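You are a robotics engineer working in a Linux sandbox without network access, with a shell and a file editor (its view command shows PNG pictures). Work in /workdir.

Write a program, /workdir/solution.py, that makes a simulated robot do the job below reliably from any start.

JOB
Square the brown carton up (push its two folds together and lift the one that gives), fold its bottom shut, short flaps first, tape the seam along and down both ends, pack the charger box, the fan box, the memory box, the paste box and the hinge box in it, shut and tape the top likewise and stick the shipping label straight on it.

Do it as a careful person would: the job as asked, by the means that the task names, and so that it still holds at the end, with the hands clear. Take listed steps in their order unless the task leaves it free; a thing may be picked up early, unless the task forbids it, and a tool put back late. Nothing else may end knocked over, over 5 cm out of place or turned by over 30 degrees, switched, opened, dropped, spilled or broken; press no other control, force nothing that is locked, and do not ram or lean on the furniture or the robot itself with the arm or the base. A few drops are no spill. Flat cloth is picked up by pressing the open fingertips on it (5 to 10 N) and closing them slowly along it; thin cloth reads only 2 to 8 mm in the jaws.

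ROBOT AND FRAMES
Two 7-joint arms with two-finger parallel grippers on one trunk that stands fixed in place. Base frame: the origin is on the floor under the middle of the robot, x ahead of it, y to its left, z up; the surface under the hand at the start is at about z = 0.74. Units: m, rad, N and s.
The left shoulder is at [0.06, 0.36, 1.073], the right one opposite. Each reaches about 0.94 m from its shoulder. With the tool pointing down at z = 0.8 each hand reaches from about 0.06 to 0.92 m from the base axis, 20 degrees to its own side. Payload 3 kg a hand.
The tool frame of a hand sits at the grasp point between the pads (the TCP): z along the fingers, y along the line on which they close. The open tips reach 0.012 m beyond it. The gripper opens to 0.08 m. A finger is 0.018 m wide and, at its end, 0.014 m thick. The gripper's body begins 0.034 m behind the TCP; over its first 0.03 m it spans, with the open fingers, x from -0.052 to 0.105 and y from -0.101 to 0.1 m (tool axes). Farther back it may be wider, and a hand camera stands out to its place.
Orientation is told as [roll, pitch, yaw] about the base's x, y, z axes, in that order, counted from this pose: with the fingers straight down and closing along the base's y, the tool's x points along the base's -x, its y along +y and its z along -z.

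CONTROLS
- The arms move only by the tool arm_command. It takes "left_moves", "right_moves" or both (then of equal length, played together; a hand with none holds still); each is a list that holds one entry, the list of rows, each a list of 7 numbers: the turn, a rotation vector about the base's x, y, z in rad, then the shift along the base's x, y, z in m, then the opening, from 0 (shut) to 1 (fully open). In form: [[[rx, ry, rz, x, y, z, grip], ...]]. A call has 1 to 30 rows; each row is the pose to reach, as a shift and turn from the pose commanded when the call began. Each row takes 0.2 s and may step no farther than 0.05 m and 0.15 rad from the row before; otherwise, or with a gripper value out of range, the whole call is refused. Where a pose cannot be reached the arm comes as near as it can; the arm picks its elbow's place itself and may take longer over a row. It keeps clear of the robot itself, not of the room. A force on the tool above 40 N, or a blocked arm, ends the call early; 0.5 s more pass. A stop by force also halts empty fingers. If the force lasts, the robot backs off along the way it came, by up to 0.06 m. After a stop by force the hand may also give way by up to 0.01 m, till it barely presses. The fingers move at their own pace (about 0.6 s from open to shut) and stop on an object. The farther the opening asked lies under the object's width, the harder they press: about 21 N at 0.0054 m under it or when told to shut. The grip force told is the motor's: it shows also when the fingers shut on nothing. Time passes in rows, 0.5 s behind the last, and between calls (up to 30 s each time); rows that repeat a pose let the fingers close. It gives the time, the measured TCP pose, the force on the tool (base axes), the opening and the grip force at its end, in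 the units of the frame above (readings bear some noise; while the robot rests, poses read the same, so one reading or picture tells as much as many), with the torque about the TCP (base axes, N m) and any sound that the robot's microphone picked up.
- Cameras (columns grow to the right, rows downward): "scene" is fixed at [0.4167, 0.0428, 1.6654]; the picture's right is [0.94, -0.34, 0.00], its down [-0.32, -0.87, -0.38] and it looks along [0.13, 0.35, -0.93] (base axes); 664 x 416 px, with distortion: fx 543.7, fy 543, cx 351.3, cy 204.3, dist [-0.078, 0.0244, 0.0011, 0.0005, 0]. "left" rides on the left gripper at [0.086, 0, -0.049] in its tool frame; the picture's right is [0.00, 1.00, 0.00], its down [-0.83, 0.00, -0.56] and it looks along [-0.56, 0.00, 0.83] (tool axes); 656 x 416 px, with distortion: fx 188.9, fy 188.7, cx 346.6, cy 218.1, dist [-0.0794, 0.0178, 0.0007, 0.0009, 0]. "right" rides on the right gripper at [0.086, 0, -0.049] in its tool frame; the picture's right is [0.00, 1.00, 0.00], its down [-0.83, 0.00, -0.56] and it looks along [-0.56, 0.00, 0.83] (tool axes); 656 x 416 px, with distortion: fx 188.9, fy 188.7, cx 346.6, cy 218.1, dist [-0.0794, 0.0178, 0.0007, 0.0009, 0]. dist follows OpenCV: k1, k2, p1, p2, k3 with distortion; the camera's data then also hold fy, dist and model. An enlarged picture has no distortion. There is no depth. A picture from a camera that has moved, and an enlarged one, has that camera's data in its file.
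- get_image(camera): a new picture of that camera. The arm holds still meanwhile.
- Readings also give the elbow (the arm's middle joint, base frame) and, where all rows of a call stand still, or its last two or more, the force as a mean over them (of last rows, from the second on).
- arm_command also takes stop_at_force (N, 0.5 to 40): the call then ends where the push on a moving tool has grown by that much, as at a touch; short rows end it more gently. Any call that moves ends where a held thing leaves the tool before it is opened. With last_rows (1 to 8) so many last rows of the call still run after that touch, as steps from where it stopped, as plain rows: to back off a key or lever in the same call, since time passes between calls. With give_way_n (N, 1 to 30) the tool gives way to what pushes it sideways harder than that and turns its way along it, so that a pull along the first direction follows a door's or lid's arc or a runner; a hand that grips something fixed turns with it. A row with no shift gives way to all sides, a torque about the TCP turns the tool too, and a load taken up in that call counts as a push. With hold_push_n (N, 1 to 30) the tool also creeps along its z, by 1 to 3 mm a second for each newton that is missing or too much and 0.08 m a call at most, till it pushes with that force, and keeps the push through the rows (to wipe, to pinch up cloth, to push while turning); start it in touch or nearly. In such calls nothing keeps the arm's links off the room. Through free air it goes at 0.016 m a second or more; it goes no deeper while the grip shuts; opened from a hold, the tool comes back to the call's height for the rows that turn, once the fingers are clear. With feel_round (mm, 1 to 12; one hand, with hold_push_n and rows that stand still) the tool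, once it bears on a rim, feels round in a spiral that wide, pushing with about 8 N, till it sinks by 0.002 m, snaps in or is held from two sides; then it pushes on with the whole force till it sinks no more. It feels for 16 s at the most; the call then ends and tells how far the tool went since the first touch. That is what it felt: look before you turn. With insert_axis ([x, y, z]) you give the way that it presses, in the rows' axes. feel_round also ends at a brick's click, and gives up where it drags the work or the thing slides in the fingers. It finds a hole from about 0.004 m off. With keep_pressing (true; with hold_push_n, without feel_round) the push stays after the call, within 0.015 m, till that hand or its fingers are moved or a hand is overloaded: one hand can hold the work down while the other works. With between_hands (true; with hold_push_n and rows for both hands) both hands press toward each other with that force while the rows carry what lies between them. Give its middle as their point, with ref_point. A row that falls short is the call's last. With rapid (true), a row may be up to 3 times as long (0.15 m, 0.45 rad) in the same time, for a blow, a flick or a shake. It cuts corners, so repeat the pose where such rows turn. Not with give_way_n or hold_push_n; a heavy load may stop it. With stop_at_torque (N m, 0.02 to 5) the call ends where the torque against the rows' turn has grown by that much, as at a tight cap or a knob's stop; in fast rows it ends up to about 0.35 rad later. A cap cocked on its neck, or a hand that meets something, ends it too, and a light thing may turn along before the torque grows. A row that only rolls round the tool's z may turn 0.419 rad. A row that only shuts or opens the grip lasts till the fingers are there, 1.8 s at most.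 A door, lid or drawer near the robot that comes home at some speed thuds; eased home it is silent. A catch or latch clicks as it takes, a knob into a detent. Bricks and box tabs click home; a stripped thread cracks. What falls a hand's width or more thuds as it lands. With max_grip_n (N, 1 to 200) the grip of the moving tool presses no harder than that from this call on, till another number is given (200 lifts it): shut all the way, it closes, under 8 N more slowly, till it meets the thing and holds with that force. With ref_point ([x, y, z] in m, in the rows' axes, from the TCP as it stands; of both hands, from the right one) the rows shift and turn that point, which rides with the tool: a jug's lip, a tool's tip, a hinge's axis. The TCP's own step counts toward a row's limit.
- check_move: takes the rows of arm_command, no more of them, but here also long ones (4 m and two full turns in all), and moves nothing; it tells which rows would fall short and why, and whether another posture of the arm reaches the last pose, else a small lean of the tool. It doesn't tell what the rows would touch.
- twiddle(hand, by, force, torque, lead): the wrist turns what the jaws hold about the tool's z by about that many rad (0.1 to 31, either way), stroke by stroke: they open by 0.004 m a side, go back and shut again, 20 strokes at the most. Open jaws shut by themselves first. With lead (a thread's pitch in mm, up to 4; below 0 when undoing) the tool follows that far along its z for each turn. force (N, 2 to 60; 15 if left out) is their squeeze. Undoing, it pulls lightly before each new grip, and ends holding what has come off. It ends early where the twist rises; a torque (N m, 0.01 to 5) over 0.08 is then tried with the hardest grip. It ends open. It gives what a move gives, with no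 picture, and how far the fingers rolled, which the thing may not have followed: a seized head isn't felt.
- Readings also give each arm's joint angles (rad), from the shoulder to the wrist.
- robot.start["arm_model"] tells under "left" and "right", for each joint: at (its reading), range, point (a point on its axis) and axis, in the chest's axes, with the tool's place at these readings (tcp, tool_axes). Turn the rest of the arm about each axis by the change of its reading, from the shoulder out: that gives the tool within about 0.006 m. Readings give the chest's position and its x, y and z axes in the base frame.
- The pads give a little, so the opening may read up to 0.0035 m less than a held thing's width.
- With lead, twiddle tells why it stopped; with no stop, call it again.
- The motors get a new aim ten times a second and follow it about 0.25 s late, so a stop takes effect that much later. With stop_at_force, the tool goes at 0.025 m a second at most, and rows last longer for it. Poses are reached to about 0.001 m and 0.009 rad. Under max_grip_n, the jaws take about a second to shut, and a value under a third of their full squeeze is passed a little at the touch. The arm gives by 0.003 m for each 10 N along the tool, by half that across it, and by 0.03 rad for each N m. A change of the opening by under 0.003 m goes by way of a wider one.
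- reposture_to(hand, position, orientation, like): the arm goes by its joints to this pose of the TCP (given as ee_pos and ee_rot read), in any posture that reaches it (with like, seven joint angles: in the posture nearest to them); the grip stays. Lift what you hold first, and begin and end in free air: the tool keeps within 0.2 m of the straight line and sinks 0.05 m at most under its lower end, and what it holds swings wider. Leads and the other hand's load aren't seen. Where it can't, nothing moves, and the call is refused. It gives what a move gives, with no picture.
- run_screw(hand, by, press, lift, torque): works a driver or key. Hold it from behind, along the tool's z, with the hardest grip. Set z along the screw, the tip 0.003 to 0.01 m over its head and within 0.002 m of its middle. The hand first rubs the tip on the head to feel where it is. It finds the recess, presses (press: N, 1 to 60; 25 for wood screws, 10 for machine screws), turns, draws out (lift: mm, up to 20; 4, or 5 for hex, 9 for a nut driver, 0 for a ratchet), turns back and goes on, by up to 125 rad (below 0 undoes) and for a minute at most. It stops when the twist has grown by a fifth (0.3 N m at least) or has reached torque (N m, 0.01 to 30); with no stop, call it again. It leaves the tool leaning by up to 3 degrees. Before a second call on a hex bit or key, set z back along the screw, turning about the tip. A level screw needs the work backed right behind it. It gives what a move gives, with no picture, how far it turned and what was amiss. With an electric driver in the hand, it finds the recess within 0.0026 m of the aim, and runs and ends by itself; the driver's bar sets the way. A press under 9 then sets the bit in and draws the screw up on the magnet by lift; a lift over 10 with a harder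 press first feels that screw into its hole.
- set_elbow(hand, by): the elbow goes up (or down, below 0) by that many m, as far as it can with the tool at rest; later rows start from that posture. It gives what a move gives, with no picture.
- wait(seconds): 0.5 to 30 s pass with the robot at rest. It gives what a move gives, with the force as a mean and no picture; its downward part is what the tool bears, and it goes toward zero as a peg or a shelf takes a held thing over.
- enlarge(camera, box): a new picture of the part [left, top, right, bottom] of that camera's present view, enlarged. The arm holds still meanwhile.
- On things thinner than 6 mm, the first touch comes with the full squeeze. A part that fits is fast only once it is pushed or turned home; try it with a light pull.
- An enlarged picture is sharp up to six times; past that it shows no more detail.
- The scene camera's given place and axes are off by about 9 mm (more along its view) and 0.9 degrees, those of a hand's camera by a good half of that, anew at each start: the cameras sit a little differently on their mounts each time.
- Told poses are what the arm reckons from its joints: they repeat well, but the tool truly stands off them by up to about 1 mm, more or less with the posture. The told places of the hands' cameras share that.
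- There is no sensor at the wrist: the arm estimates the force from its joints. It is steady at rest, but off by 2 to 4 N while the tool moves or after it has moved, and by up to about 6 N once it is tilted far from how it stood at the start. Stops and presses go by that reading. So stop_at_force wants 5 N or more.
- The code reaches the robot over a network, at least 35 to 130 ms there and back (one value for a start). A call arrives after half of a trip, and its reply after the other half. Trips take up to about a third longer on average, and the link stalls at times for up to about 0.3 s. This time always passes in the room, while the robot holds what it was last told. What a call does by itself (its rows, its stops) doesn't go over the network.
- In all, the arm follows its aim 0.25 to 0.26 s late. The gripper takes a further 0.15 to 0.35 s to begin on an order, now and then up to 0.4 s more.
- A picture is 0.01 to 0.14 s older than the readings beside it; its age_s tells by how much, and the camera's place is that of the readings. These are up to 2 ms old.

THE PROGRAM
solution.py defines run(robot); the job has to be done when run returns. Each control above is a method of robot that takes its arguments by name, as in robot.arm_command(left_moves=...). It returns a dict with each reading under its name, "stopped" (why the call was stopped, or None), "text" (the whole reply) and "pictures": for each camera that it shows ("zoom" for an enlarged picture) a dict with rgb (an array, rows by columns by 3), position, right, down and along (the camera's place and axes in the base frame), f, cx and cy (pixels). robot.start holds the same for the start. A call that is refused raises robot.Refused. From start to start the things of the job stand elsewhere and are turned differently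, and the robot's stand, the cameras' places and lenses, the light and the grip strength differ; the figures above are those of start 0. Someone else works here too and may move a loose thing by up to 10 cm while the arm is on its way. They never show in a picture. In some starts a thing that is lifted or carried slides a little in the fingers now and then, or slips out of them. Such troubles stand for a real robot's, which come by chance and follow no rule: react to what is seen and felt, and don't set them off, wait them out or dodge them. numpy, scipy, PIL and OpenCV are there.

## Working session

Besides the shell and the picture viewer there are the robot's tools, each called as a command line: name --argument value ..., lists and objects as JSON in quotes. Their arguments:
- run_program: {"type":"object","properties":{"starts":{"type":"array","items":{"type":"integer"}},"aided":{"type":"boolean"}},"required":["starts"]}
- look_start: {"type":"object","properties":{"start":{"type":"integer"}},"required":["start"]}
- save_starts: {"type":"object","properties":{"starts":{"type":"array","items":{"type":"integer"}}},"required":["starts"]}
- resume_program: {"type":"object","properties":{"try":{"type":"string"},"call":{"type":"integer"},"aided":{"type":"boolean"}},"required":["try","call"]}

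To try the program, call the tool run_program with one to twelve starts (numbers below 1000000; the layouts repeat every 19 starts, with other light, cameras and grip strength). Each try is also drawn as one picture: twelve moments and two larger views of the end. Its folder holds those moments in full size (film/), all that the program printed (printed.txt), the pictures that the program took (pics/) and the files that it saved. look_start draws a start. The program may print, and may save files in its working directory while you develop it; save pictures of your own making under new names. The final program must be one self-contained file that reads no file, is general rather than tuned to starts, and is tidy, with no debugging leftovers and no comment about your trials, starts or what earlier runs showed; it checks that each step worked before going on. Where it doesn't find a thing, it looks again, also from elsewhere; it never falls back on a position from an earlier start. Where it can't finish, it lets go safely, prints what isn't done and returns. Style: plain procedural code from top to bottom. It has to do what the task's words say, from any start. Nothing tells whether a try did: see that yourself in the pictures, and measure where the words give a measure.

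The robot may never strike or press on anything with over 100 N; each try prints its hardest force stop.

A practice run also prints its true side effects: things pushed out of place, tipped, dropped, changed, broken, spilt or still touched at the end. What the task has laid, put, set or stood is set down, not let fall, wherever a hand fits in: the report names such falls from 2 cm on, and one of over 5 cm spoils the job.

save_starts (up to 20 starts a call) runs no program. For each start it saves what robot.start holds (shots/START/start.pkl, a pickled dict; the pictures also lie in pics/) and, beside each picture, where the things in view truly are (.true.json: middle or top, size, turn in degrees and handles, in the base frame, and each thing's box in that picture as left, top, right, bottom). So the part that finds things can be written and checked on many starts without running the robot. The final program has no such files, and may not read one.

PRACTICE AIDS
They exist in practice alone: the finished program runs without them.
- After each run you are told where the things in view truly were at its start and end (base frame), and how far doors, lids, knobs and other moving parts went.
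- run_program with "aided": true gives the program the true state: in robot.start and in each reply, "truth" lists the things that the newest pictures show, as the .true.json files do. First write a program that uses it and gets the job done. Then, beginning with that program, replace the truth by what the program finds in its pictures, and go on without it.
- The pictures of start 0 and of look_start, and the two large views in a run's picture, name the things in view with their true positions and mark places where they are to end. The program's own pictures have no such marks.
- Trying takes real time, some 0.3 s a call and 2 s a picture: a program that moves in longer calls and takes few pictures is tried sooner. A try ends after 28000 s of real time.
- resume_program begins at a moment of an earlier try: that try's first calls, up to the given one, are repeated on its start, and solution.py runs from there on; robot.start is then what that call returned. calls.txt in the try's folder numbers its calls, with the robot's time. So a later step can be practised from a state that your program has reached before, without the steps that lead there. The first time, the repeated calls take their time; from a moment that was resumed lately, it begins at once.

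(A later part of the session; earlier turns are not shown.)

```bash
cd /workdir; cat dev/sol/30_motion.py; cat /tmp/w.py
```

```text
# ---------------------------------------------------------------- moving

def call(control, **arguments):
    reply = getattr(ROBOT["link"], control)(**arguments)
    ROBOT.update(reply, sounds=ROBOT["sounds"] + str(reply.get("heard", "")))
    return reply


def holds(hand, width, excess=0.005):
    return AIM[hand][2] == 0 and -0.005 < ROBOT[hand + "_opening"] - width < excess


def both(pose_of, *arguments, speed=0.2, **named):
    """A step for both hands; pose_of takes the side first, 1 for the left hand."""
    return {"speed": speed, **{hand: pose_of(side, *arguments, **named) for hand, side in SIDE.items()}}


def shifted(pose, shift, opening=None):
    return pose[0] + shift, pose[1], pose[2] if opening is None else opening


def placed(place, *steps):
    """Steps given in the frame of a place, in the base frame."""
    return [{**step, **{hand: (at(place, step[hand][0]), turn(Z, place[2]) @ step[hand][1], step[hand][2])
                        for hand in SIDE if hand in step}} for step in steps]


def fingertip(point, normal, tool, opening, finger=0):
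    """The pose in which one fingertip (1 or -1 along the tool's y) or both (0) rest on a point of a face."""
    corners = np.array([(x, side * (0.04 * opening + y), TIP) for side in ((finger,) if finger else (1, -1))
                        for x in (-0.009, 0.009) for y in (0, 0.014)]) @ tool.T
    middle = corners.mean(0)
    return point - middle - normal * ((corners - middle) @ normal).min(), tool, opening


def push(hand, direction):
    """The force with which a hand pushes in a direction."""
    return -np.dot(ROBOT[hand + "_force"], direction)


def rows_of(steps, start):
    """Per hand, the poses along straight lines through the steps, a row apart."""
    last = dict(start)
    rows = {hand: [] for hand in SIDE if any(hand in step for step in steps)}
    for step in steps:
        goal = {hand: step.get(hand, last[hand]) for hand in rows}
        ways = {hand: (goal[hand][0] - last[hand][0],
                       Rotation.from_matrix(goal[hand][1] @ last[hand][1].T).as_rotvec(degrees=True)) for hand in rows}
        count = int(max(max(np.linalg.norm(shift) / (0.2 * step.get("speed", 0.2)), np.linalg.norm(twist) / 8.3)
                        for shift, twist in ways.values()) - 1e-6) + 1
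        for hand, (shift, twist) in ways.items():
            rows[hand] += [(last[hand][0] + k * shift, turn(twist, k) @ last[hand][1], goal[hand][2])
                           for k in np.arange(1, count + 1) / count]
        last.update(goal)
    return rows


def follow(*steps, **options):
    """Moves through the steps; with stop_at_force, tells whether it touched."""
    rows = rows_of(steps, AIM)
    for first in range(0, max(map(len, rows.values())), ROWS):
        part = {hand: poses[first:first + ROWS] for hand, poses in rows.items()}
        moves = {hand + "_moves": [[np.r_[Rotation.from_matrix(tool @ AIM[hand][1].T).as_rotvec(),
                                          position - AIM[hand][0], opening].tolist()
                                    for position, tool, opening in poses]] for hand, poses in part.items()}
        reply = call("arm_command", **moves, **options)
        hitch = reply["stopped"] or " ".join(f"{key} {reply[key]}" for key in reply if "out of reach" in key)
        for hand, poses in part.items():
            AIM[hand] = (*pose_now(hand), poses[-1][2]) if hitch else poses[-1]
        if hitch and not (options and reply["stopped"]):
            raise Trouble(hitch)
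        if hitch:
            return True
    return False


def set_grip(opening, *hands):
    follow(*[{hand: shifted(AIM[hand], 0, opening) for hand in hands}] * 2)


def obstacles(*but):
    """Blocks for the table, the wall on its left, the apparatus on its right and the things on it."""
    table = PLACES["table"]
    blocks = [at(table, block((0, -0.4, -0.05), (TABLE_SIZE[0], 2, 0.1))),
              at(table, block((0, TABLE_SIZE[1] / 2 + 0.495, 0), (4, 1, 4))),
              at(table, block((0.15, -TABLE_SIZE[1] / 2 - 0.34, 0), (0.4, 0.6, 0.26)))] * ("table" not in but)
    for name, place in PLACES.items():
        if name in (*but, "table", "packing"):
            continue
        if name == "leaflet":
            blocks.append(at(place, leaflet_part(LEAFLET[1])))
        elif name == "gun":
            blocks += [at(place, part) for part in gun_parts(*place[3:])[1:]]
        else:
            blocks += shape(name, place)
    return blocks


def hand_room(poses, blocks):
    """For each pose of a hand, the least gap to the blocks of its body, and that of its fingers."""
    arm = ARMS["left"]
    own = arm["link"] == 7
    positions, tools, openings = (np.array(column) for column in zip(*poses))
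    body, (fingers, radii) = (arm["middle"][own] - arm["tcp"]) @ arm["tool_axes"].T, finger_balls(openings)
    return (clearance(positions[:, None] + body @ tools.transpose(0, 2, 1), arm["radius"][own], blocks),
            clearance(positions[:, None] + fingers @ tools.transpose(0, 2, 1), radii, blocks))


def room_around(place, size):
    """The gap between the carton, covering that size at a place, and the other things."""
    shares = np.linspace(-0.5, 0.5, 15)
    points = at(place, [(x * size[0], y * size[1], 0.014) for x in shares for y in shares])
    return clearance(points, 0, obstacles("table", "flat", *HINGE))


def lack(value, wanted):
    """A cost that is 0 from the wanted value up, 1 at nothing and grows fast below that."""
    return np.maximum(1 - value / wanted, 0) ** 2


def ball_gap(first, first_radii, second, second_radii):
    squares = np.sum(first ** 2, -1)[..., None] + np.sum(second ** 2, -1)[..., None, :] - 2 * first @ second.swapaxes(-1, -2)
    return (np.sqrt(np.maximum(squares, 0)) - first_radii[:, None] - second_radii).min((-2, -1))


def postures(hand, paths, blocks):
    """Tries each path (equally many poses) from many postures of the arm, of which its present one is the last.

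    Gives the costs (path, posture) and the joint angles (path, posture, pose).
    """
    arm, now = ARMS[hand], joints_now(hand)
    seeds = np.array([(swing, 0.2 + 0.6 * abs(swing), -swing, 2.2, roll, 0.8, 0)
                      for swing in (0, -0.5, 0.5, -1.2, 1.2) for roll in (0, -1.7, 1.7)] + [now[0]])
    positions = np.repeat([[pose[0] for pose in path] for path in paths], len(seeds), axis=0)
    tools = np.repeat([[pose[1] for pose in path] for path in paths], len(seeds), axis=0)
    joints = np.tile(seeds, (len(paths), 1))
    wrists = positions[:, 0] - 0.2 * tools[:, 0, :, 2] - arm["shoulder"]
    joints[:, 0] -= SIDE[hand] * np.arctan2(wrists[:, 1], wrists[:, 0])
    joints[len(seeds) - 1::len(seeds)] = now
    rest = arm["tool_axes"] @ link_frames(hand, joints)[0][:, 7].transpose(0, 2, 1) @ tools[:, 0]
    roll = np.arctan2(rest[:, 1, 0] - rest[:, 0, 1], rest[:, 0, 0] + rest[:, 1, 1])
    middle = arm["range"][6].mean()
    joints[:, 6] = middle + wrap(joints[:, 6] + roll * (arm["axis"][6] @ arm["tool_axes"][2]) - middle, 2 * np.pi)

    track, worst = [], 0
    outer, own = arm["link"] >= 5, (arm["link"] > 0) & (arm["link"] < 7)
    columns = [np.concatenate([each[key][each["link"] == 0] for each in ARMS.values()]) for key in ("middle", "radius")]
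    for i in range(positions.shape[1]):
        joints, miss = solve_joints(hand, joints, positions[:, i], tools[:, i], 5 if i else 25)
        balls = arm_balls(hand, joints)
        margin = np.minimum(joints - arm["range"][:, 0], arm["range"][:, 1] - joints).min(1)
        cost = (4000 * np.maximum(miss - 0.001, 0) + 5 * lack(margin, 0.2) + 3 * (1.4 - balls[:, 9, 2])
                + 8 * lack(clearance(balls[:, own], arm["radius"][own], blocks), 0.025)
                + 8 * lack(ball_gap(balls[:, outer], arm["radius"][outer], *columns), 0.06))
        worst = np.maximum(worst, cost)
        track.append(joints)
    costs = worst + 0.1 * np.linalg.norm(track[0] - now, axis=1) + np.mean(np.square(track), axis=0)[:, 2]
    return costs.reshape(len(paths), -1), np.stack(track, 1).reshape(len(paths), len(seeds), -1, 7)


def swerve(positions):
    """How far ways of the tool (last axis but one) sink under their lower end, and stray from the straight line."""
    first, last = positions[..., :1, :], positions[..., -1:, :]
    line = first + np.linspace(0, 1, positions.shape[-2])[:, None] * (last - first)
    return (np.minimum(first, last) - positions)[..., 2].max(-1), np.linalg.norm(positions - line, axis=-1).max(-1)


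def way_costs(hand, ways):
    """For ways of joint angles, a cost that grows as the arm nears things or the robot, or the tool swerves."""
    arm, other, blocks = ARMS[hand], OTHER[hand], obstacles()
    moving, outer = arm["link"] > 0, arm["link"] >= 5
    balls, positions = arm_balls(hand, ways.reshape(-1, 7)), tool_poses(hand, ways.reshape(-1, 7))[0]
    gaps = [clearance(balls[:, moving], arm["radius"][moving], blocks), clearance(positions[:, None], 0.03, blocks),
            ball_gap(balls[:, outer], arm["radius"][outer], arm["middle"][~moving], arm["radius"][~moving] + 0.01),
            ball_gap(balls, arm["radius"], arm_balls(other, joints_now(other)), ARMS[other]["radius"])]
    sink, stray = swerve(positions.reshape(len(ways), -1, 3))
    return (lack(np.array(gaps), 0.03).reshape(4, len(ways), -1).sum((0, 2))
            + lack(0.06 - sink, 0.03) + lack(0.22 - stray, 0.07))


def route(hand, goal):
    """Joint angles along a way to the goal, bowed as far as it takes to make it a good one."""
    shares, chance = np.linspace(0, 1, 17)[:, None], np.random.default_rng(0)
    straight, bows = joints_now(hand) + shares * (goal - joints_now(hand)), np.zeros((1, 7))
    for spread in (0.6, 0.4, 0.3, 0.2, 0.1, 0):
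        ways = np.clip(straight + 4 * shares * (1 - shares) * bows[:, None], *(ARMS[hand]["range"] + (0.05, -0.05)).T)
        costs = way_costs(hand, ways) + 0.5 * np.linalg.norm(bows, axis=1)
        if costs.min() < 0.5:
            break
        bows = bows[costs.argmin()] + spread * np.vstack([np.zeros(7), chance.normal(size=(60, 7))])
    return ways[costs.argmin()]


def travel(hand, way, pose, insist, leeway):
    """Takes an arm along a way of joint angles to a pose; in halves if the way is bent, or refused and insisted on."""
    positions, tools = tool_poses(hand, way)
    sink, stray = swerve(positions)
    if sink < 0.04 and stray < leeway and np.abs(way - np.linspace(way[0], way[-1], len(way))).max() < 0.1:
        try:
            reply = call("reposture_to", hand=hand, position=pose[0].tolist(), like=way[-1].tolist(),
                         orientation=Rotation.from_matrix(pose[1] @ DOWN).as_euler("xyz").tolist())
            AIM[hand] = (*(pose_now(hand) if reply["stopped"] else pose[:2]), AIM[hand][2])
            require(not reply["stopped"], reply["stopped"])
            return True
        except ROBOT["link"].Refused:
            if len(way) == 2 or not insist:
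                return False
    half = len(way) // 2
    return (travel(hand, way[:half + 1], (positions[half], tools[half]), insist, leeway)
            and travel(hand, way[half:], pose, insist, leeway))


def best_pair(options):
    """From each arm's costs and tracks of joint angles, the two tracks that go best together, and their cost."""
    costs, tracks, balls = {}, {}, {}
    for hand, (cost, track) in options.items():
        best = np.argsort(cost)[:6]
        costs[hand], tracks[hand] = cost[best], track[best]
        balls[hand] = arm_balls(hand, track[best].reshape(-1, 7)).reshape(len(best), track.shape[1], -1, 3)
    gaps = ball_gap(balls["left"][:, None], ARMS["left"]["radius"], balls["right"], ARMS["right"]["radius"])
    total = costs["left"][:, None] + costs["right"] + 6 * lack(gaps - 0.015, 0.05).max(2)
    left, right = np.unravel_index(total.argmin(), total.shape)
    return {"left": tracks["left"][left], "right": tracks["right"][right]}, total.min()


def take_postures(steps, but):
    """Brings the hands to the first step in the best postures; tells whether those reached suit all the steps."""
    rows, blocks = rows_of([dict(step, speed=0.2) for step in steps], {**AIM, **steps[0]}), obstacles(*but)
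    paths = {hand: [poses[:-1:2] + poses[-1:]] for hand, poses in rows.items()}
    options = {hand: (np.zeros(1), joints_now(hand)[None]) for hand in SIDE}
    for hand in paths:
        (cost,), (track,) = postures(hand, paths[hand], blocks)
        ways = np.linspace(joints_now(hand), track[:, 0], 9, axis=1)
        options[hand] = cost + np.minimum(way_costs(hand, ways), 1.5), track
    tracks, _ = best_pair(options)

    def astray():
        return [hand for hand in paths if np.abs(tracks[hand][0] - joints_now(hand)).max() > 0.15]

    # The hand that gives room goes first.
    waiting = sorted(astray(), key=lambda hand: SIDE[hand] * (AIM[hand][0][1] - steps[0][hand][0][1]))
    for terms in ((False, 0.06), (True, 0.06), (True, 0.18), (True, 0.18)):
        waiting = [hand for hand in waiting if not travel(hand, route(hand, tracks[hand][0]), steps[0][hand], *terms)]
    require(not waiting, "an arm finds no way to its next pose")
    follow(dict(steps[0], speed=0.2))
    costs = [postures(hand, paths[hand], blocks)[0][0] for hand in astray()]
    return all(cost[-1] < cost.min() + 2 for cost in costs)


def prepare(*steps, but=()):
    """Brings the hands to the first step, in postures that suit all the steps.

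    Where its upper arm stands upright, an arm may come to another posture than was asked: it is then set from higher up.
    """
    if not take_postures(steps, but):
        above = {hand: shifted(steps[0][hand], 0.12 * Z) for hand in SIDE if hand in steps[0]}
        follow(above)
        take_postures([above, *steps], but)
        follow(dict(steps[0], speed=0.2))


def effort(trials, *but):
    """For each list of steps of both hands, a cost that grows as the arms get cramped or near to things."""
    blocks, options, costs = obstacles(*but), {}, 0
    rows = [rows_of([dict(step, speed=9) for step in steps], steps[0]) for steps in trials]
    count = max(len(row["left"]) for row in rows)
    for hand in SIDE:
        paths = [row[hand] + row[hand][-1:] * (count - len(row[hand])) for row in rows]
        options[hand] = postures(hand, paths, blocks)
        costs = costs + vec(*[8 * lack(hand_room(path, blocks)[0].min(), 0.018) for path in paths])
    return costs + [best_pair({hand: (cost[i], track[i]) for hand, (cost, track) in options.items()})[1]
                    for i in range(len(trials))]


def roomiest(paths, costs, *but):
    """The best of some paths of a hand, once room and reach are added to their costs: its cost, hand and number."""
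    blocks, best = obstacles(*but), (CRAMPED, "", 0)
    rooms = np.array([hand_room(path, blocks) for path in paths]).min(2)
    costs = costs + 16 * lack(rooms, (0.02, 0.008)).sum(1)
    for few in np.array_split(np.argsort(costs), len(paths) // 16 + 1):
        if costs[few[0]] + 1 < best[0]:
            for hand in SIDE:
                reach = postures(hand, [paths[i][:-1:3] + paths[i][-1:] for i in few], blocks)[0].min(1)
                best = min(best, *[(costs[i] + cost / 2, hand, i) for i, cost in zip(few, reach)])
    return best


def look_pose(side, x, y, height=0.34, yaw=0, lean=0):
    """A hand above the table, turned outward by yaw and leaning back by lean."""
    return vec(x, y, TABLE + height), turn(Z, -side * yaw) @ turn(Y, lean) @ DOWN, 1.0


def park(hand, work=(0, 0)):
    """Takes a hand out of the other's way; the right one, which stays low, also keeps off the place of the work."""
    prepare({hand: look_pose(1, 0.5, 0.38, 0.68, 90) if hand == "left" else
             look_pose(-1, 0.42, min(work[1], 0) - 0.32, 0.45, 90)})
import sys; sys.path.insert(0,'/workdir/dev')
from dry2 import *
np.set_printoptions(precision=3)
M=load(); R=Fake(M,17,False); M.ROBOT.update(R.start,link=R,sounds='')
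for h in M.SIDE: M.model_arm(h,R.start); M.AIM[h]=(*M.pose_now(h),1.)
M.PLACES.update(truth_places(M,17)); print(M.PLACES['table'])
a=M.ARMS['left']
def reach(q):
    b=M.arm_balls('left',np.array([q]))[0]; y=b[:,1]+a['radius']; return ' '.join('L%d %.3f'%(l,y[a['link']==l].max()) for l in range(3,8))
q=[-0.545, 0.358, 0.485, 2.169, 0.929, 1.546, -1.449]; print(reach(q), M.tool_poses('left',np.array([q]))[0])
M.take_view=lambda *a,**k:None; M.look(*M.LOOKS[0])
M.PLACES['table'][1]=.1415
goal,cam=M.plan_squaring(); print(goal,cam)
M.PLACES['flat']=goal+(.003,.004,1.4)
sq,sw,lv=M.squaring_steps(M.PLACES['flat'],cam); M.prepare(*sq,*sw,*lv,but=['flat']); print(R.q)
for q0 in (R.q['left'],np.array([[.15,.05,0,2.4,0,1.06,-1.5]])):
    q,_=M.solve_joints('left',q0,*sq[0]['left'][:2],20); print('from',q)
    for p in M.rows_of(sq,M.AIM)['left']: q,_=M.solve_joints('left',q,*p[:2],4)
    rows=M.rows_of(sw+lv,sq[-1])['left']
    for i,p in enumerate(rows):
        q,_=M.solve_joints('left',q,*p[:2],4)
        if i%8==1: print(i+1,p[0],q[0],reach(q[0]))
```

```bash
cd /workdir; cat dev/sol/50_carton.py
```

```text
# ---------------------------------------------------------------- setting the carton up

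def fold_pose(side, camera, point, lean, rise=0, dip=0):
    """A hand whose fingertips' edge pushes on a fold at a point, its camera outward (1) or inward (-1).

    Rise turns the hand from upright to level, and dip lifts its wrist from there.
    """
    tool = turn(Y, rise) @ turn(X, -side * lean) @ axes(-Z, camera * side * Y)
    tool = turn(np.cross(Z, tool[:, 2]), dip) @ tool
    return point - tool @ (-0.009 * camera, 0, TIP), tool, 0.05


def squaring_steps(place, cameras, fine=True):
    """The steps that push the folds together, lift one, open the carton, stand it up and leave it."""
    def lying(gap, height, opened=2, speed=0.2):
        left = vec(FOLD_GRIP, sum(INNER) / 2 + gap, CARD + height)
        right = left + vec(0, -INNER[0] - INNER[1] * cos(opened) - 2 * gap, INNER[1] * sin(opened))
        leans = {side: (3 if gap > 0 and camera > 0 else 9) - side for side, camera in cameras.items()}
        return placed(place, both(lambda side: fold_pose(
            side, cameras[side], left if side > 0 else right, leans[side], 20 * (height > 0.01)), speed=speed))[0]

    def held(x, y, yaw, height, opened, tilt, lean, rise, dip):
        span = np.hypot(INNER[0] + INNER[1] * cos(opened), INNER[1] * sin(opened))
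        half = span / 2 - np.interp(opened, (24, 90, 130), (0.004, 0.002, 0))
        frame = turn(Y, rise) @ turn(X, -tilt)
        return placed((x, y, yaw), both(lambda side: fold_pose(
            side, cameras[side], height * Z + frame @ (FOLD_GRIP, side * half, 0), lean, rise, dip)))[0]

    x, y, _ = standing_spot(place)
    keys = np.array([(*moved(place, 0.0065 * Y), 0.034, 24, 9.7, 9, 0, 0),
                     (max(place[0], 0.41), y - 0.02, 0, 0.14, 30, 9, 18, 0, 0),
                     (max(x, 0.39), y - 0.03, 0, 0.21, 75, -5, 62, 0, 0), (x, y - 0.02, 0, 0.2, 80, -5, 64, 90, 0),
                     (x, y, 0, 0.126, 138, -12, 66, 90, 15), (x, y, 0, 0.123, 120, -12, 66, 90, 15),
                     (x, y, 0, 0.123, 68, -12, 66, 90, 20), (x, y, 0, 0.2, 55, -12, 66, 85, 20),
                     (x, y, 0, 0.36, 55, -12, 40, 30, 0)])
    sweeps = [[held(*key) for key in np.linspace(first, last, count if fine else 4)[1:]]
              for first, last, count in zip(keys, keys[1:], (13, 21, 26, 21, 11, 21, 3, 5))]
    squeeze = [lying(0.008, 0.17), lying(0.008, 0.08), lying(0.008, 0.005, speed=0.1), lying(0.008, 0, speed=0.004),
               lying(-0.004, 0, speed=0.015), *[lying(-0.004, 0, opened) for opened in (3, 4, 5, 6, 8, 10, 12, 15, 18, 21, 24)]]
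    return squeeze, sum(sweeps[:4], []), sum(sweeps[4:], [])


def standing_spot(flat):
    return spot(np.clip(flat[0] - spot(0.01, 0)[0], 0.07, 0.11), -0.06)


def plan_squaring():
    """Where the flat carton and the hands have most room, and which way each hand's camera is to face."""
    places = [spot(*place) for place in itertools.product((0.05, 0.08, 0.11), np.arange(-0.1, 0.03, 0.02), (0, -12))]
    costs = np.array([8 * lack(room_around(place, FLAT), 0.02) + 10 * distance(place, spot(0.08, -0.04))
                      + 0.04 * abs(place[2]) for place in places])
    blocks, strain = obstacles("flat"), {}
    for camera in (1, -1):
        trials = [squaring_steps(place, {1: camera, -1: camera}, fine=False) for place in places]
        for hand, side in SIDE.items():
            paths = [[step[hand] for step in squeeze[:3] + swing + leave] for squeeze, swing, leave in trials]
            strain[side, camera] = postures(hand, paths, blocks)[0].min(1) + [
                8 * lack(hand_room(path, blocks)[0].min(), 0.018) for path in paths]
    best = np.argmin(costs + sum(np.minimum(strain[side, 1], strain[side, -1]) for side in (1, -1)))
    return places[best], {side: min((1, -1), key=lambda camera: strain[side, camera][best]) for side in (1, -1)}


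def draw_flat(goal):
    """Draws the flat carton over the table with two fingertips; tells whether it came to the goal."""
    def pressing(place, height, speed):
        step = {"left": fingertip(vec(0.04, 0.085, height), Z, turn(X, -15) @ turn(Y, 15) @ DOWN, 0),
                "right": fingertip(vec(-0.03, -0.09, height + 0.002), Z, turn(X, 3) @ turn(Z, 35) @ DOWN, 0)}
        return placed(place, dict(step, speed=speed))[0]

    for _ in range(TRIES):
        place = PLACES["flat"]
        prepare(pressing(place, 0.16, 0.2), pressing(place, 0.01, 0.2), pressing(goal, 0.01, 0.2), pressing(goal, 0.15, 0.2))
        if not locate("flat", [take_view(hand) for hand in SIDE]):
            find("flat")
        if distance(place, PLACES["flat"]) < 0.015:
            break
    place = PLACES["flat"]
    between = place + (goal - place) * (0.8, 0.5, 0.4)
    follow(pressing(place, 0.02, 0.12), pressing(place, 0.0055, 0.015), pressing(between, 0.0055, 0.06),
           pressing(goal, 0.0055, 0.06), pressing(goal, 0.15, 0.2))
    PLACES["flat"] = goal
    find("flat")
    return distance(goal, PLACES["flat"]) < 0.015 and abs(PLACES["flat"][2] - goal[2]) < 5


def stand_up(cameras):
    """Pushes the folds together, lifts the one that gives, and stands the opened carton bottom up."""
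    squeeze, swing, leave = squaring_steps(PLACES["flat"], cameras)
    prepare(*squeeze, *swing, *leave, but=["flat"])
    follow(*squeeze)
    if not 3 < push("right", Y) < 25:
        follow(*squeeze[::-1])
        return
    PLACES["bottom"] = vec(*standing_spot(PLACES.pop("flat"))[:2], 40, 0, 0, 0, 0, 0)
    follow(*swing)
    call("wait", seconds=10)
    follow(*leave)


def square_up():
    if "flat" in PLACES:
        goal, cameras = plan_squaring()
        for _ in range(TRIES + 1):
            if "flat" in PLACES and draw_flat(goal):
                stand_up(cameras)
    require("bottom" in PLACES, "the carton does not open")
    find("bottom")
    require(abs(PLACES["bottom"][3]) < 20, "the carton does not stand square")


# ---------------------------------------------------------------- moving the standing carton

def best_place(places, stages):
    """The place where the carton has room and the arms can best do its stages of steps; the first is preferred."""
    costs = np.array([20 * lack(room_around(place, INNER), 0.03) + 15 * distance(place, places[0])
                      + 0.03 * abs(place[2] - places[0][2]) for place in places])
    for trials in zip(*map(stages, places)):
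        costs += effort(trials, *HINGE) / 2
    return places[costs.argmin()]


def work_spot(end):
    """Where to fold and tape an end of the carton."""
    def stages(place):
        taping = placed(place, *tape)
        return [placed(place, *short[:2], *short[5::3]), placed(place, *long[1::8]), placed(place, *carry),
                [{**taping[0], **gun_lift("right", WORK_HOLD, PLACES["gun"], 0)[-1]}, *taping]]

    short, long = (steps(end, 38 * (end == "top"))[0] for steps in (short_flap_steps, long_flap_steps))
    tape, carry = sum(tape_steps(end), []), pinch_steps(end, -30) if end == "top" else clasp_approach()
    places = itertools.product((0.14, 0.115, 0.16, 0.18, 0.2), (-0.06, -0.1, -0.025), (0, 12, 18, 24))
    return best_place([spot(*place) for place in places], stages)


def pinch_steps(end, angle):
    """Steps that take two flaps between the fingers: the bottom's long ones, or the top's short ones at that angle."""
    def long(side, lift):
        return vec(side * 0.07, side * HALF["long"], HINGE[end]["long"] + 0.058 + lift), turn(Y, side * 12) @ DOWN, 0.5

    def short(side, angle, opening, lift=0):
        point = vec(side * (HALF["short"] - 0.062 * sin(angle)), 0, HINGE[end]["short"] + 0.062 * cos(angle) + lift)
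        return point, axes(-vec(side * sin(22), 0, cos(22)), side * Y), opening

    if end == "bottom":
        return [both(long, 0.09), both(long, 0)]
    return [both(short, min(angle, -12), 0.7, 0.11), both(short, min(angle, -12), 0.7), both(short, -22, 0.3)]


def move_carton(end, goal):
    """Carries the carton by two flaps to the goal, unless it stands there; gives the last views of it."""
    def gripping(place, lift, opening):
        return placed(place, {hand: shifted(steps[-1][hand], lift * Z, opening) for hand in SIDE})[0]

    for _ in range(TRIES + 1):
        views = find(end)
        place = PLACES[end]
        if distance(place, goal) < 0.016 and abs(place[2] - goal[2]) < 6:
            return views
        steps = pinch_steps(end, place[4:6].mean())
        shares = (1 - cos(np.linspace(0, 180, 10 + int(abs(goal[2] - place[2]) / 5)))) / 2
        take = placed(place, *steps) + [gripping(place, 0, 0)] * 3
        carry = [gripping(place[:3] + share * (goal - place[:3]), 0.005, 0) for share in shares] + [gripping(goal, 0, 0)] * 2
        leave = [gripping(goal, 0, 0.5)] * 3 + placed(goal, *pinch_steps(end, (place[4:6].mean() - 22) / 2)[-2::-1])
        prepare(*take, *carry, *leave, but=[end])
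        follow(*take)
        if all(0.001 < ROBOT[hand + "_opening"] < 0.008 for hand in SIDE):
            follow(*carry, *leave)
            PLACES[end] = vec(*goal, *place[3:])
        else:
            follow(*take[::-1])
    raise Trouble("the carton does not come to its place")


def clasp_step(height, angle, lean, gap, speed=0.2):
    """Both hands with their open fingertips that far from the long walls of the carton, which is turned by angle."""
    return both(lambda side: fingertip(vec(0, side * (HALF["long"] + CARD / 2 + gap), height), side * Y,
                                       turn(Y, angle) @ axes(-vec(0, side * cos(lean), sin(lean)), -Z), 1), speed=speed)


def clasp_approach(lean=20):
    return [clasp_step(CLASP_HEIGHT + lift, 0, slope, gap)
            for lift, slope, gap in ((0.14, 55, 0.04), (0.08, 28 + lean / 2, 0.03), (0.02, lean, 0.02), (0, lean, 0.01))]


def turn_over(goal):
    """Takes the carton between both hands by its long walls and sets it down on its bottom."""
    def clasping(place, *arguments):
        return placed(place, clasp_step(*arguments))[0]

    place, squeeze = PLACES["bottom"][:3], -0.004
    middle = vec(place[0], spot(0, -0.115)[1], 0)
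    quarters, leans = (0.25, 0.5, 0.75, 1), vec(20, 30, 40)
    lean = leans[np.argmin(effort([placed(place, *clasp_approach(lean)) for lean in leans], "bottom") + leans / 15)]
    take = placed(place, *clasp_approach(lean)) + [clasping(place, CLASP_HEIGHT, 0, lean, squeeze, 0.015)]
    swing = [clasping(place, CLASP_HEIGHT + 0.05, 0, 16, squeeze),
             *[clasping(place + k * (middle - place), 0.15 + 0.05 * k, 0, 16 - 16 * k * k, squeeze) for k in quarters],
             *[clasping(middle, 0.2, 180 * k, 0, squeeze) for k in quarters],
             *[clasping(middle + k * (goal - middle), 0.2 - 0.13 * k, 180, -28 * k, squeeze) for k in quarters],
             clasping(goal, 0.06, 180, -28, squeeze, 0.015), clasping(goal, 0.06, 180, -28, 0.008, 0.02),
             clasping(goal, 0.1, 180, -34, 0.025), clasping(goal, 0.26, 180, -60, 0.05)]
    prepare(*take, *swing, but=["bottom"])
    follow(*take)
    if push("left", -Y) + push("right", Y) < 6:
        follow(*take[::-1])
    else:
        follow(*swing)
        PLACES["top"] = vec(*goal, -PLACES.pop("bottom")[3], 0, 0, 0, 0)


# ---------------------------------------------------------------- flaps

def flap_pose(side, end, kind, angle, face, radius, lean, opening, lift=0, out=0):
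    """A hand whose fingertip lies on a flap's outer face (1) or inner face (-1), at a radius from its hinge."""
    outward = side * (X if kind == "short" else Y)
    tool = axes(-sin(lean) * outward - cos(lean) * Z, side * Y)
    normal = face * (cos(angle) * outward + sin(angle) * Z)
    point = ((HALF[kind] + out - radius * sin(angle)) * outward + (HINGE[end][kind] + lift + radius * cos(angle)) * Z
             + CARD / 2 * normal)
    return fingertip(point, normal, tool, opening, np.sign(-outward @ tool[:, 1]) if kind == "short" else 0)


def short_flap_steps(end, spread):
    def pose(side, angle, lift=0, out=0):
        return flap_pose(side, end, "short", angle, 1, np.interp(angle, (60, 130), (0.047, 0.035)),
                         np.interp(angle, (-20, 30, 90, 150), (8, 20, 20, 14)), np.clip(0.7 + angle / 60, 0, 1), lift, out)

    out = 0.01 + FLAP * sin(spread)
    fold = [both(pose, angle) for angle in np.linspace(-20, 151, 16)]
    return ([both(pose, -20, 0.09, out), both(pose, -20, -0.01, out), *fold],
            [both(pose, 125), both(pose, 90), both(pose, 80, 0.1)])


def long_flap_steps(end, spread):
    def pose(side, angle, lift=0, out=0):
        return flap_pose(side, end, "long", angle, 1, np.interp(angle, (45, 75), (0.06, 0.038)),
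                         np.interp(angle, (-20, 0, 60), (15, 25, 45)), 0.4, lift, out)

    out = 0.005 + FLAP * sin(spread)
    fold = [both(pose, angle) for angle in (*range(-20, 91, 5), 94, 98)]
    return ([both(pose, -20, 0.09, out), both(pose, -20, -0.02, out), *fold],
            [both(pose, 90), both(pose, 70), both(pose, 45), both(pose, 20, 0.08)])


def spread_steps(kind, angle):
    def pose(side, angle, lift=0):
        lean = np.interp(angle, (-80, -25), (0 if kind == "short" else 12, 24))
        return flap_pose(side, "top", kind, angle, -1, np.interp(angle, (-70, -30), (0.059, 0.065)), lean, 0.5, lift)

    bend = [both(pose, now) for now in np.linspace(angle + 12, SPREAD[kind], 9)]
    return [both(pose, angle + 12, 0.09), *bend], [both(pose, -60), both(pose, -40, 0.01), both(pose, -40, 0.1)]


def flaps_show(views, end, kind, angle):
    """How much of a flap of that kind shows at that angle, from 0 to 1."""
    place = PLACES[end].copy()
    place[FLAPS[kind]] = angle
    parts = shape(end, place)
    walls = np.vstack(parts[:4])
    behind = [walls, *parts[FLAPS["long"]]] if kind == "short" else [walls]
    return max(shows(views, end, [flap], behind) for flap in parts[FLAPS[kind]])


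def fold_short_flaps(end, seconds):
    """Folds the short flaps far in and holds them, so that their creases keep them down."""
    fold, leave = short_flap_steps(end, max(-PLACES[end][FLAPS["short"]].min(), 0))
    push_flaps(end, fold, seconds, leave)
    PLACES[end][FLAPS["short"]] = 90
    if flaps_show(find(end), end, "short", 0) > 0.45:
        PLACES[end][FLAPS["short"]] = 0
        raise Trouble("the short flaps do not stay down")


def fold_shut(end):
    """Folds the short flaps, then the long ones, which stay leaning in till they are taped.

    The long flaps jam on a short one that is not level, and the first fold may shift the carton: so there are two.
    """
    if PLACES[end][FLAPS["short"]].min() < AJAR:
        move_carton(end, work_spot(end))
    else:
        find(end)
    if PLACES[end][FLAPS["long"]].max() < 20:
        for seconds in (0.5, 22):
            fold_short_flaps(end, seconds)
    fold, leave = long_flap_steps(end, max(-PLACES[end][FLAPS["long"]].min(), 0))
    require(push_flaps(end, fold, 10, leave) < 0.004, "the long flaps do not shut")
    PLACES[end][FLAPS["long"]] = AJAR


def push_flaps(end, bend, seconds, leave):
    """Bends two flaps, holds them and leaves; tells how far above the first step of leaving the hands were held."""
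    bend, leave = placed(PLACES[end], *bend), placed(PLACES[end], *leave)
    prepare(*bend, *leave)
    follow(*bend)
    call("wait", seconds=seconds)
    gap = max(pose_now(hand)[0][2] - leave[0][hand][0][2] for hand in SIDE)
    follow(*leave)
    return gap


def spread_flaps(kind):
    bend, leave = spread_steps(kind, PLACES["top"][FLAPS[kind]].max())
    push_flaps("top", bend, 1, leave)
    PLACES["top"][FLAPS[kind]] = SPREAD[kind] / 2


def open_for_packing():
    """Stands the carton on its taped bottom, crosswise, with its flaps spread out of the hands' way."""
    places = list(itertools.product((0.085, 0.1, 0.12), (-0.03, -0.055, -0.08, -0.01)))
    pinch, (long, short) = pinch_steps("top", -22), (spread_steps(kind, 0)[0][::3] for kind in ("long", "short"))
    goal = best_place([spot(*place) for place in places], lambda place: [
        placed(place, clasp_step(0.06, 180, -28, 0.01)), placed(place, *long), placed(place, *pinch)])
    for _ in range(TRIES):
        if "bottom" in PLACES:
            find("bottom")
            turn_over(goal)
    require("top" in PLACES, "the carton cannot be held")
    find("top")
    if PLACES["top"][FLAPS["long"]].max() > -30:
        spread_flaps("long")
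    PLACES["packing"] = best_place([spot(*place, 90) for place in places], lambda place: [placed(place, *pinch, *short)])
    move_carton("top", PLACES["packing"])
    spread_flaps("short")
```

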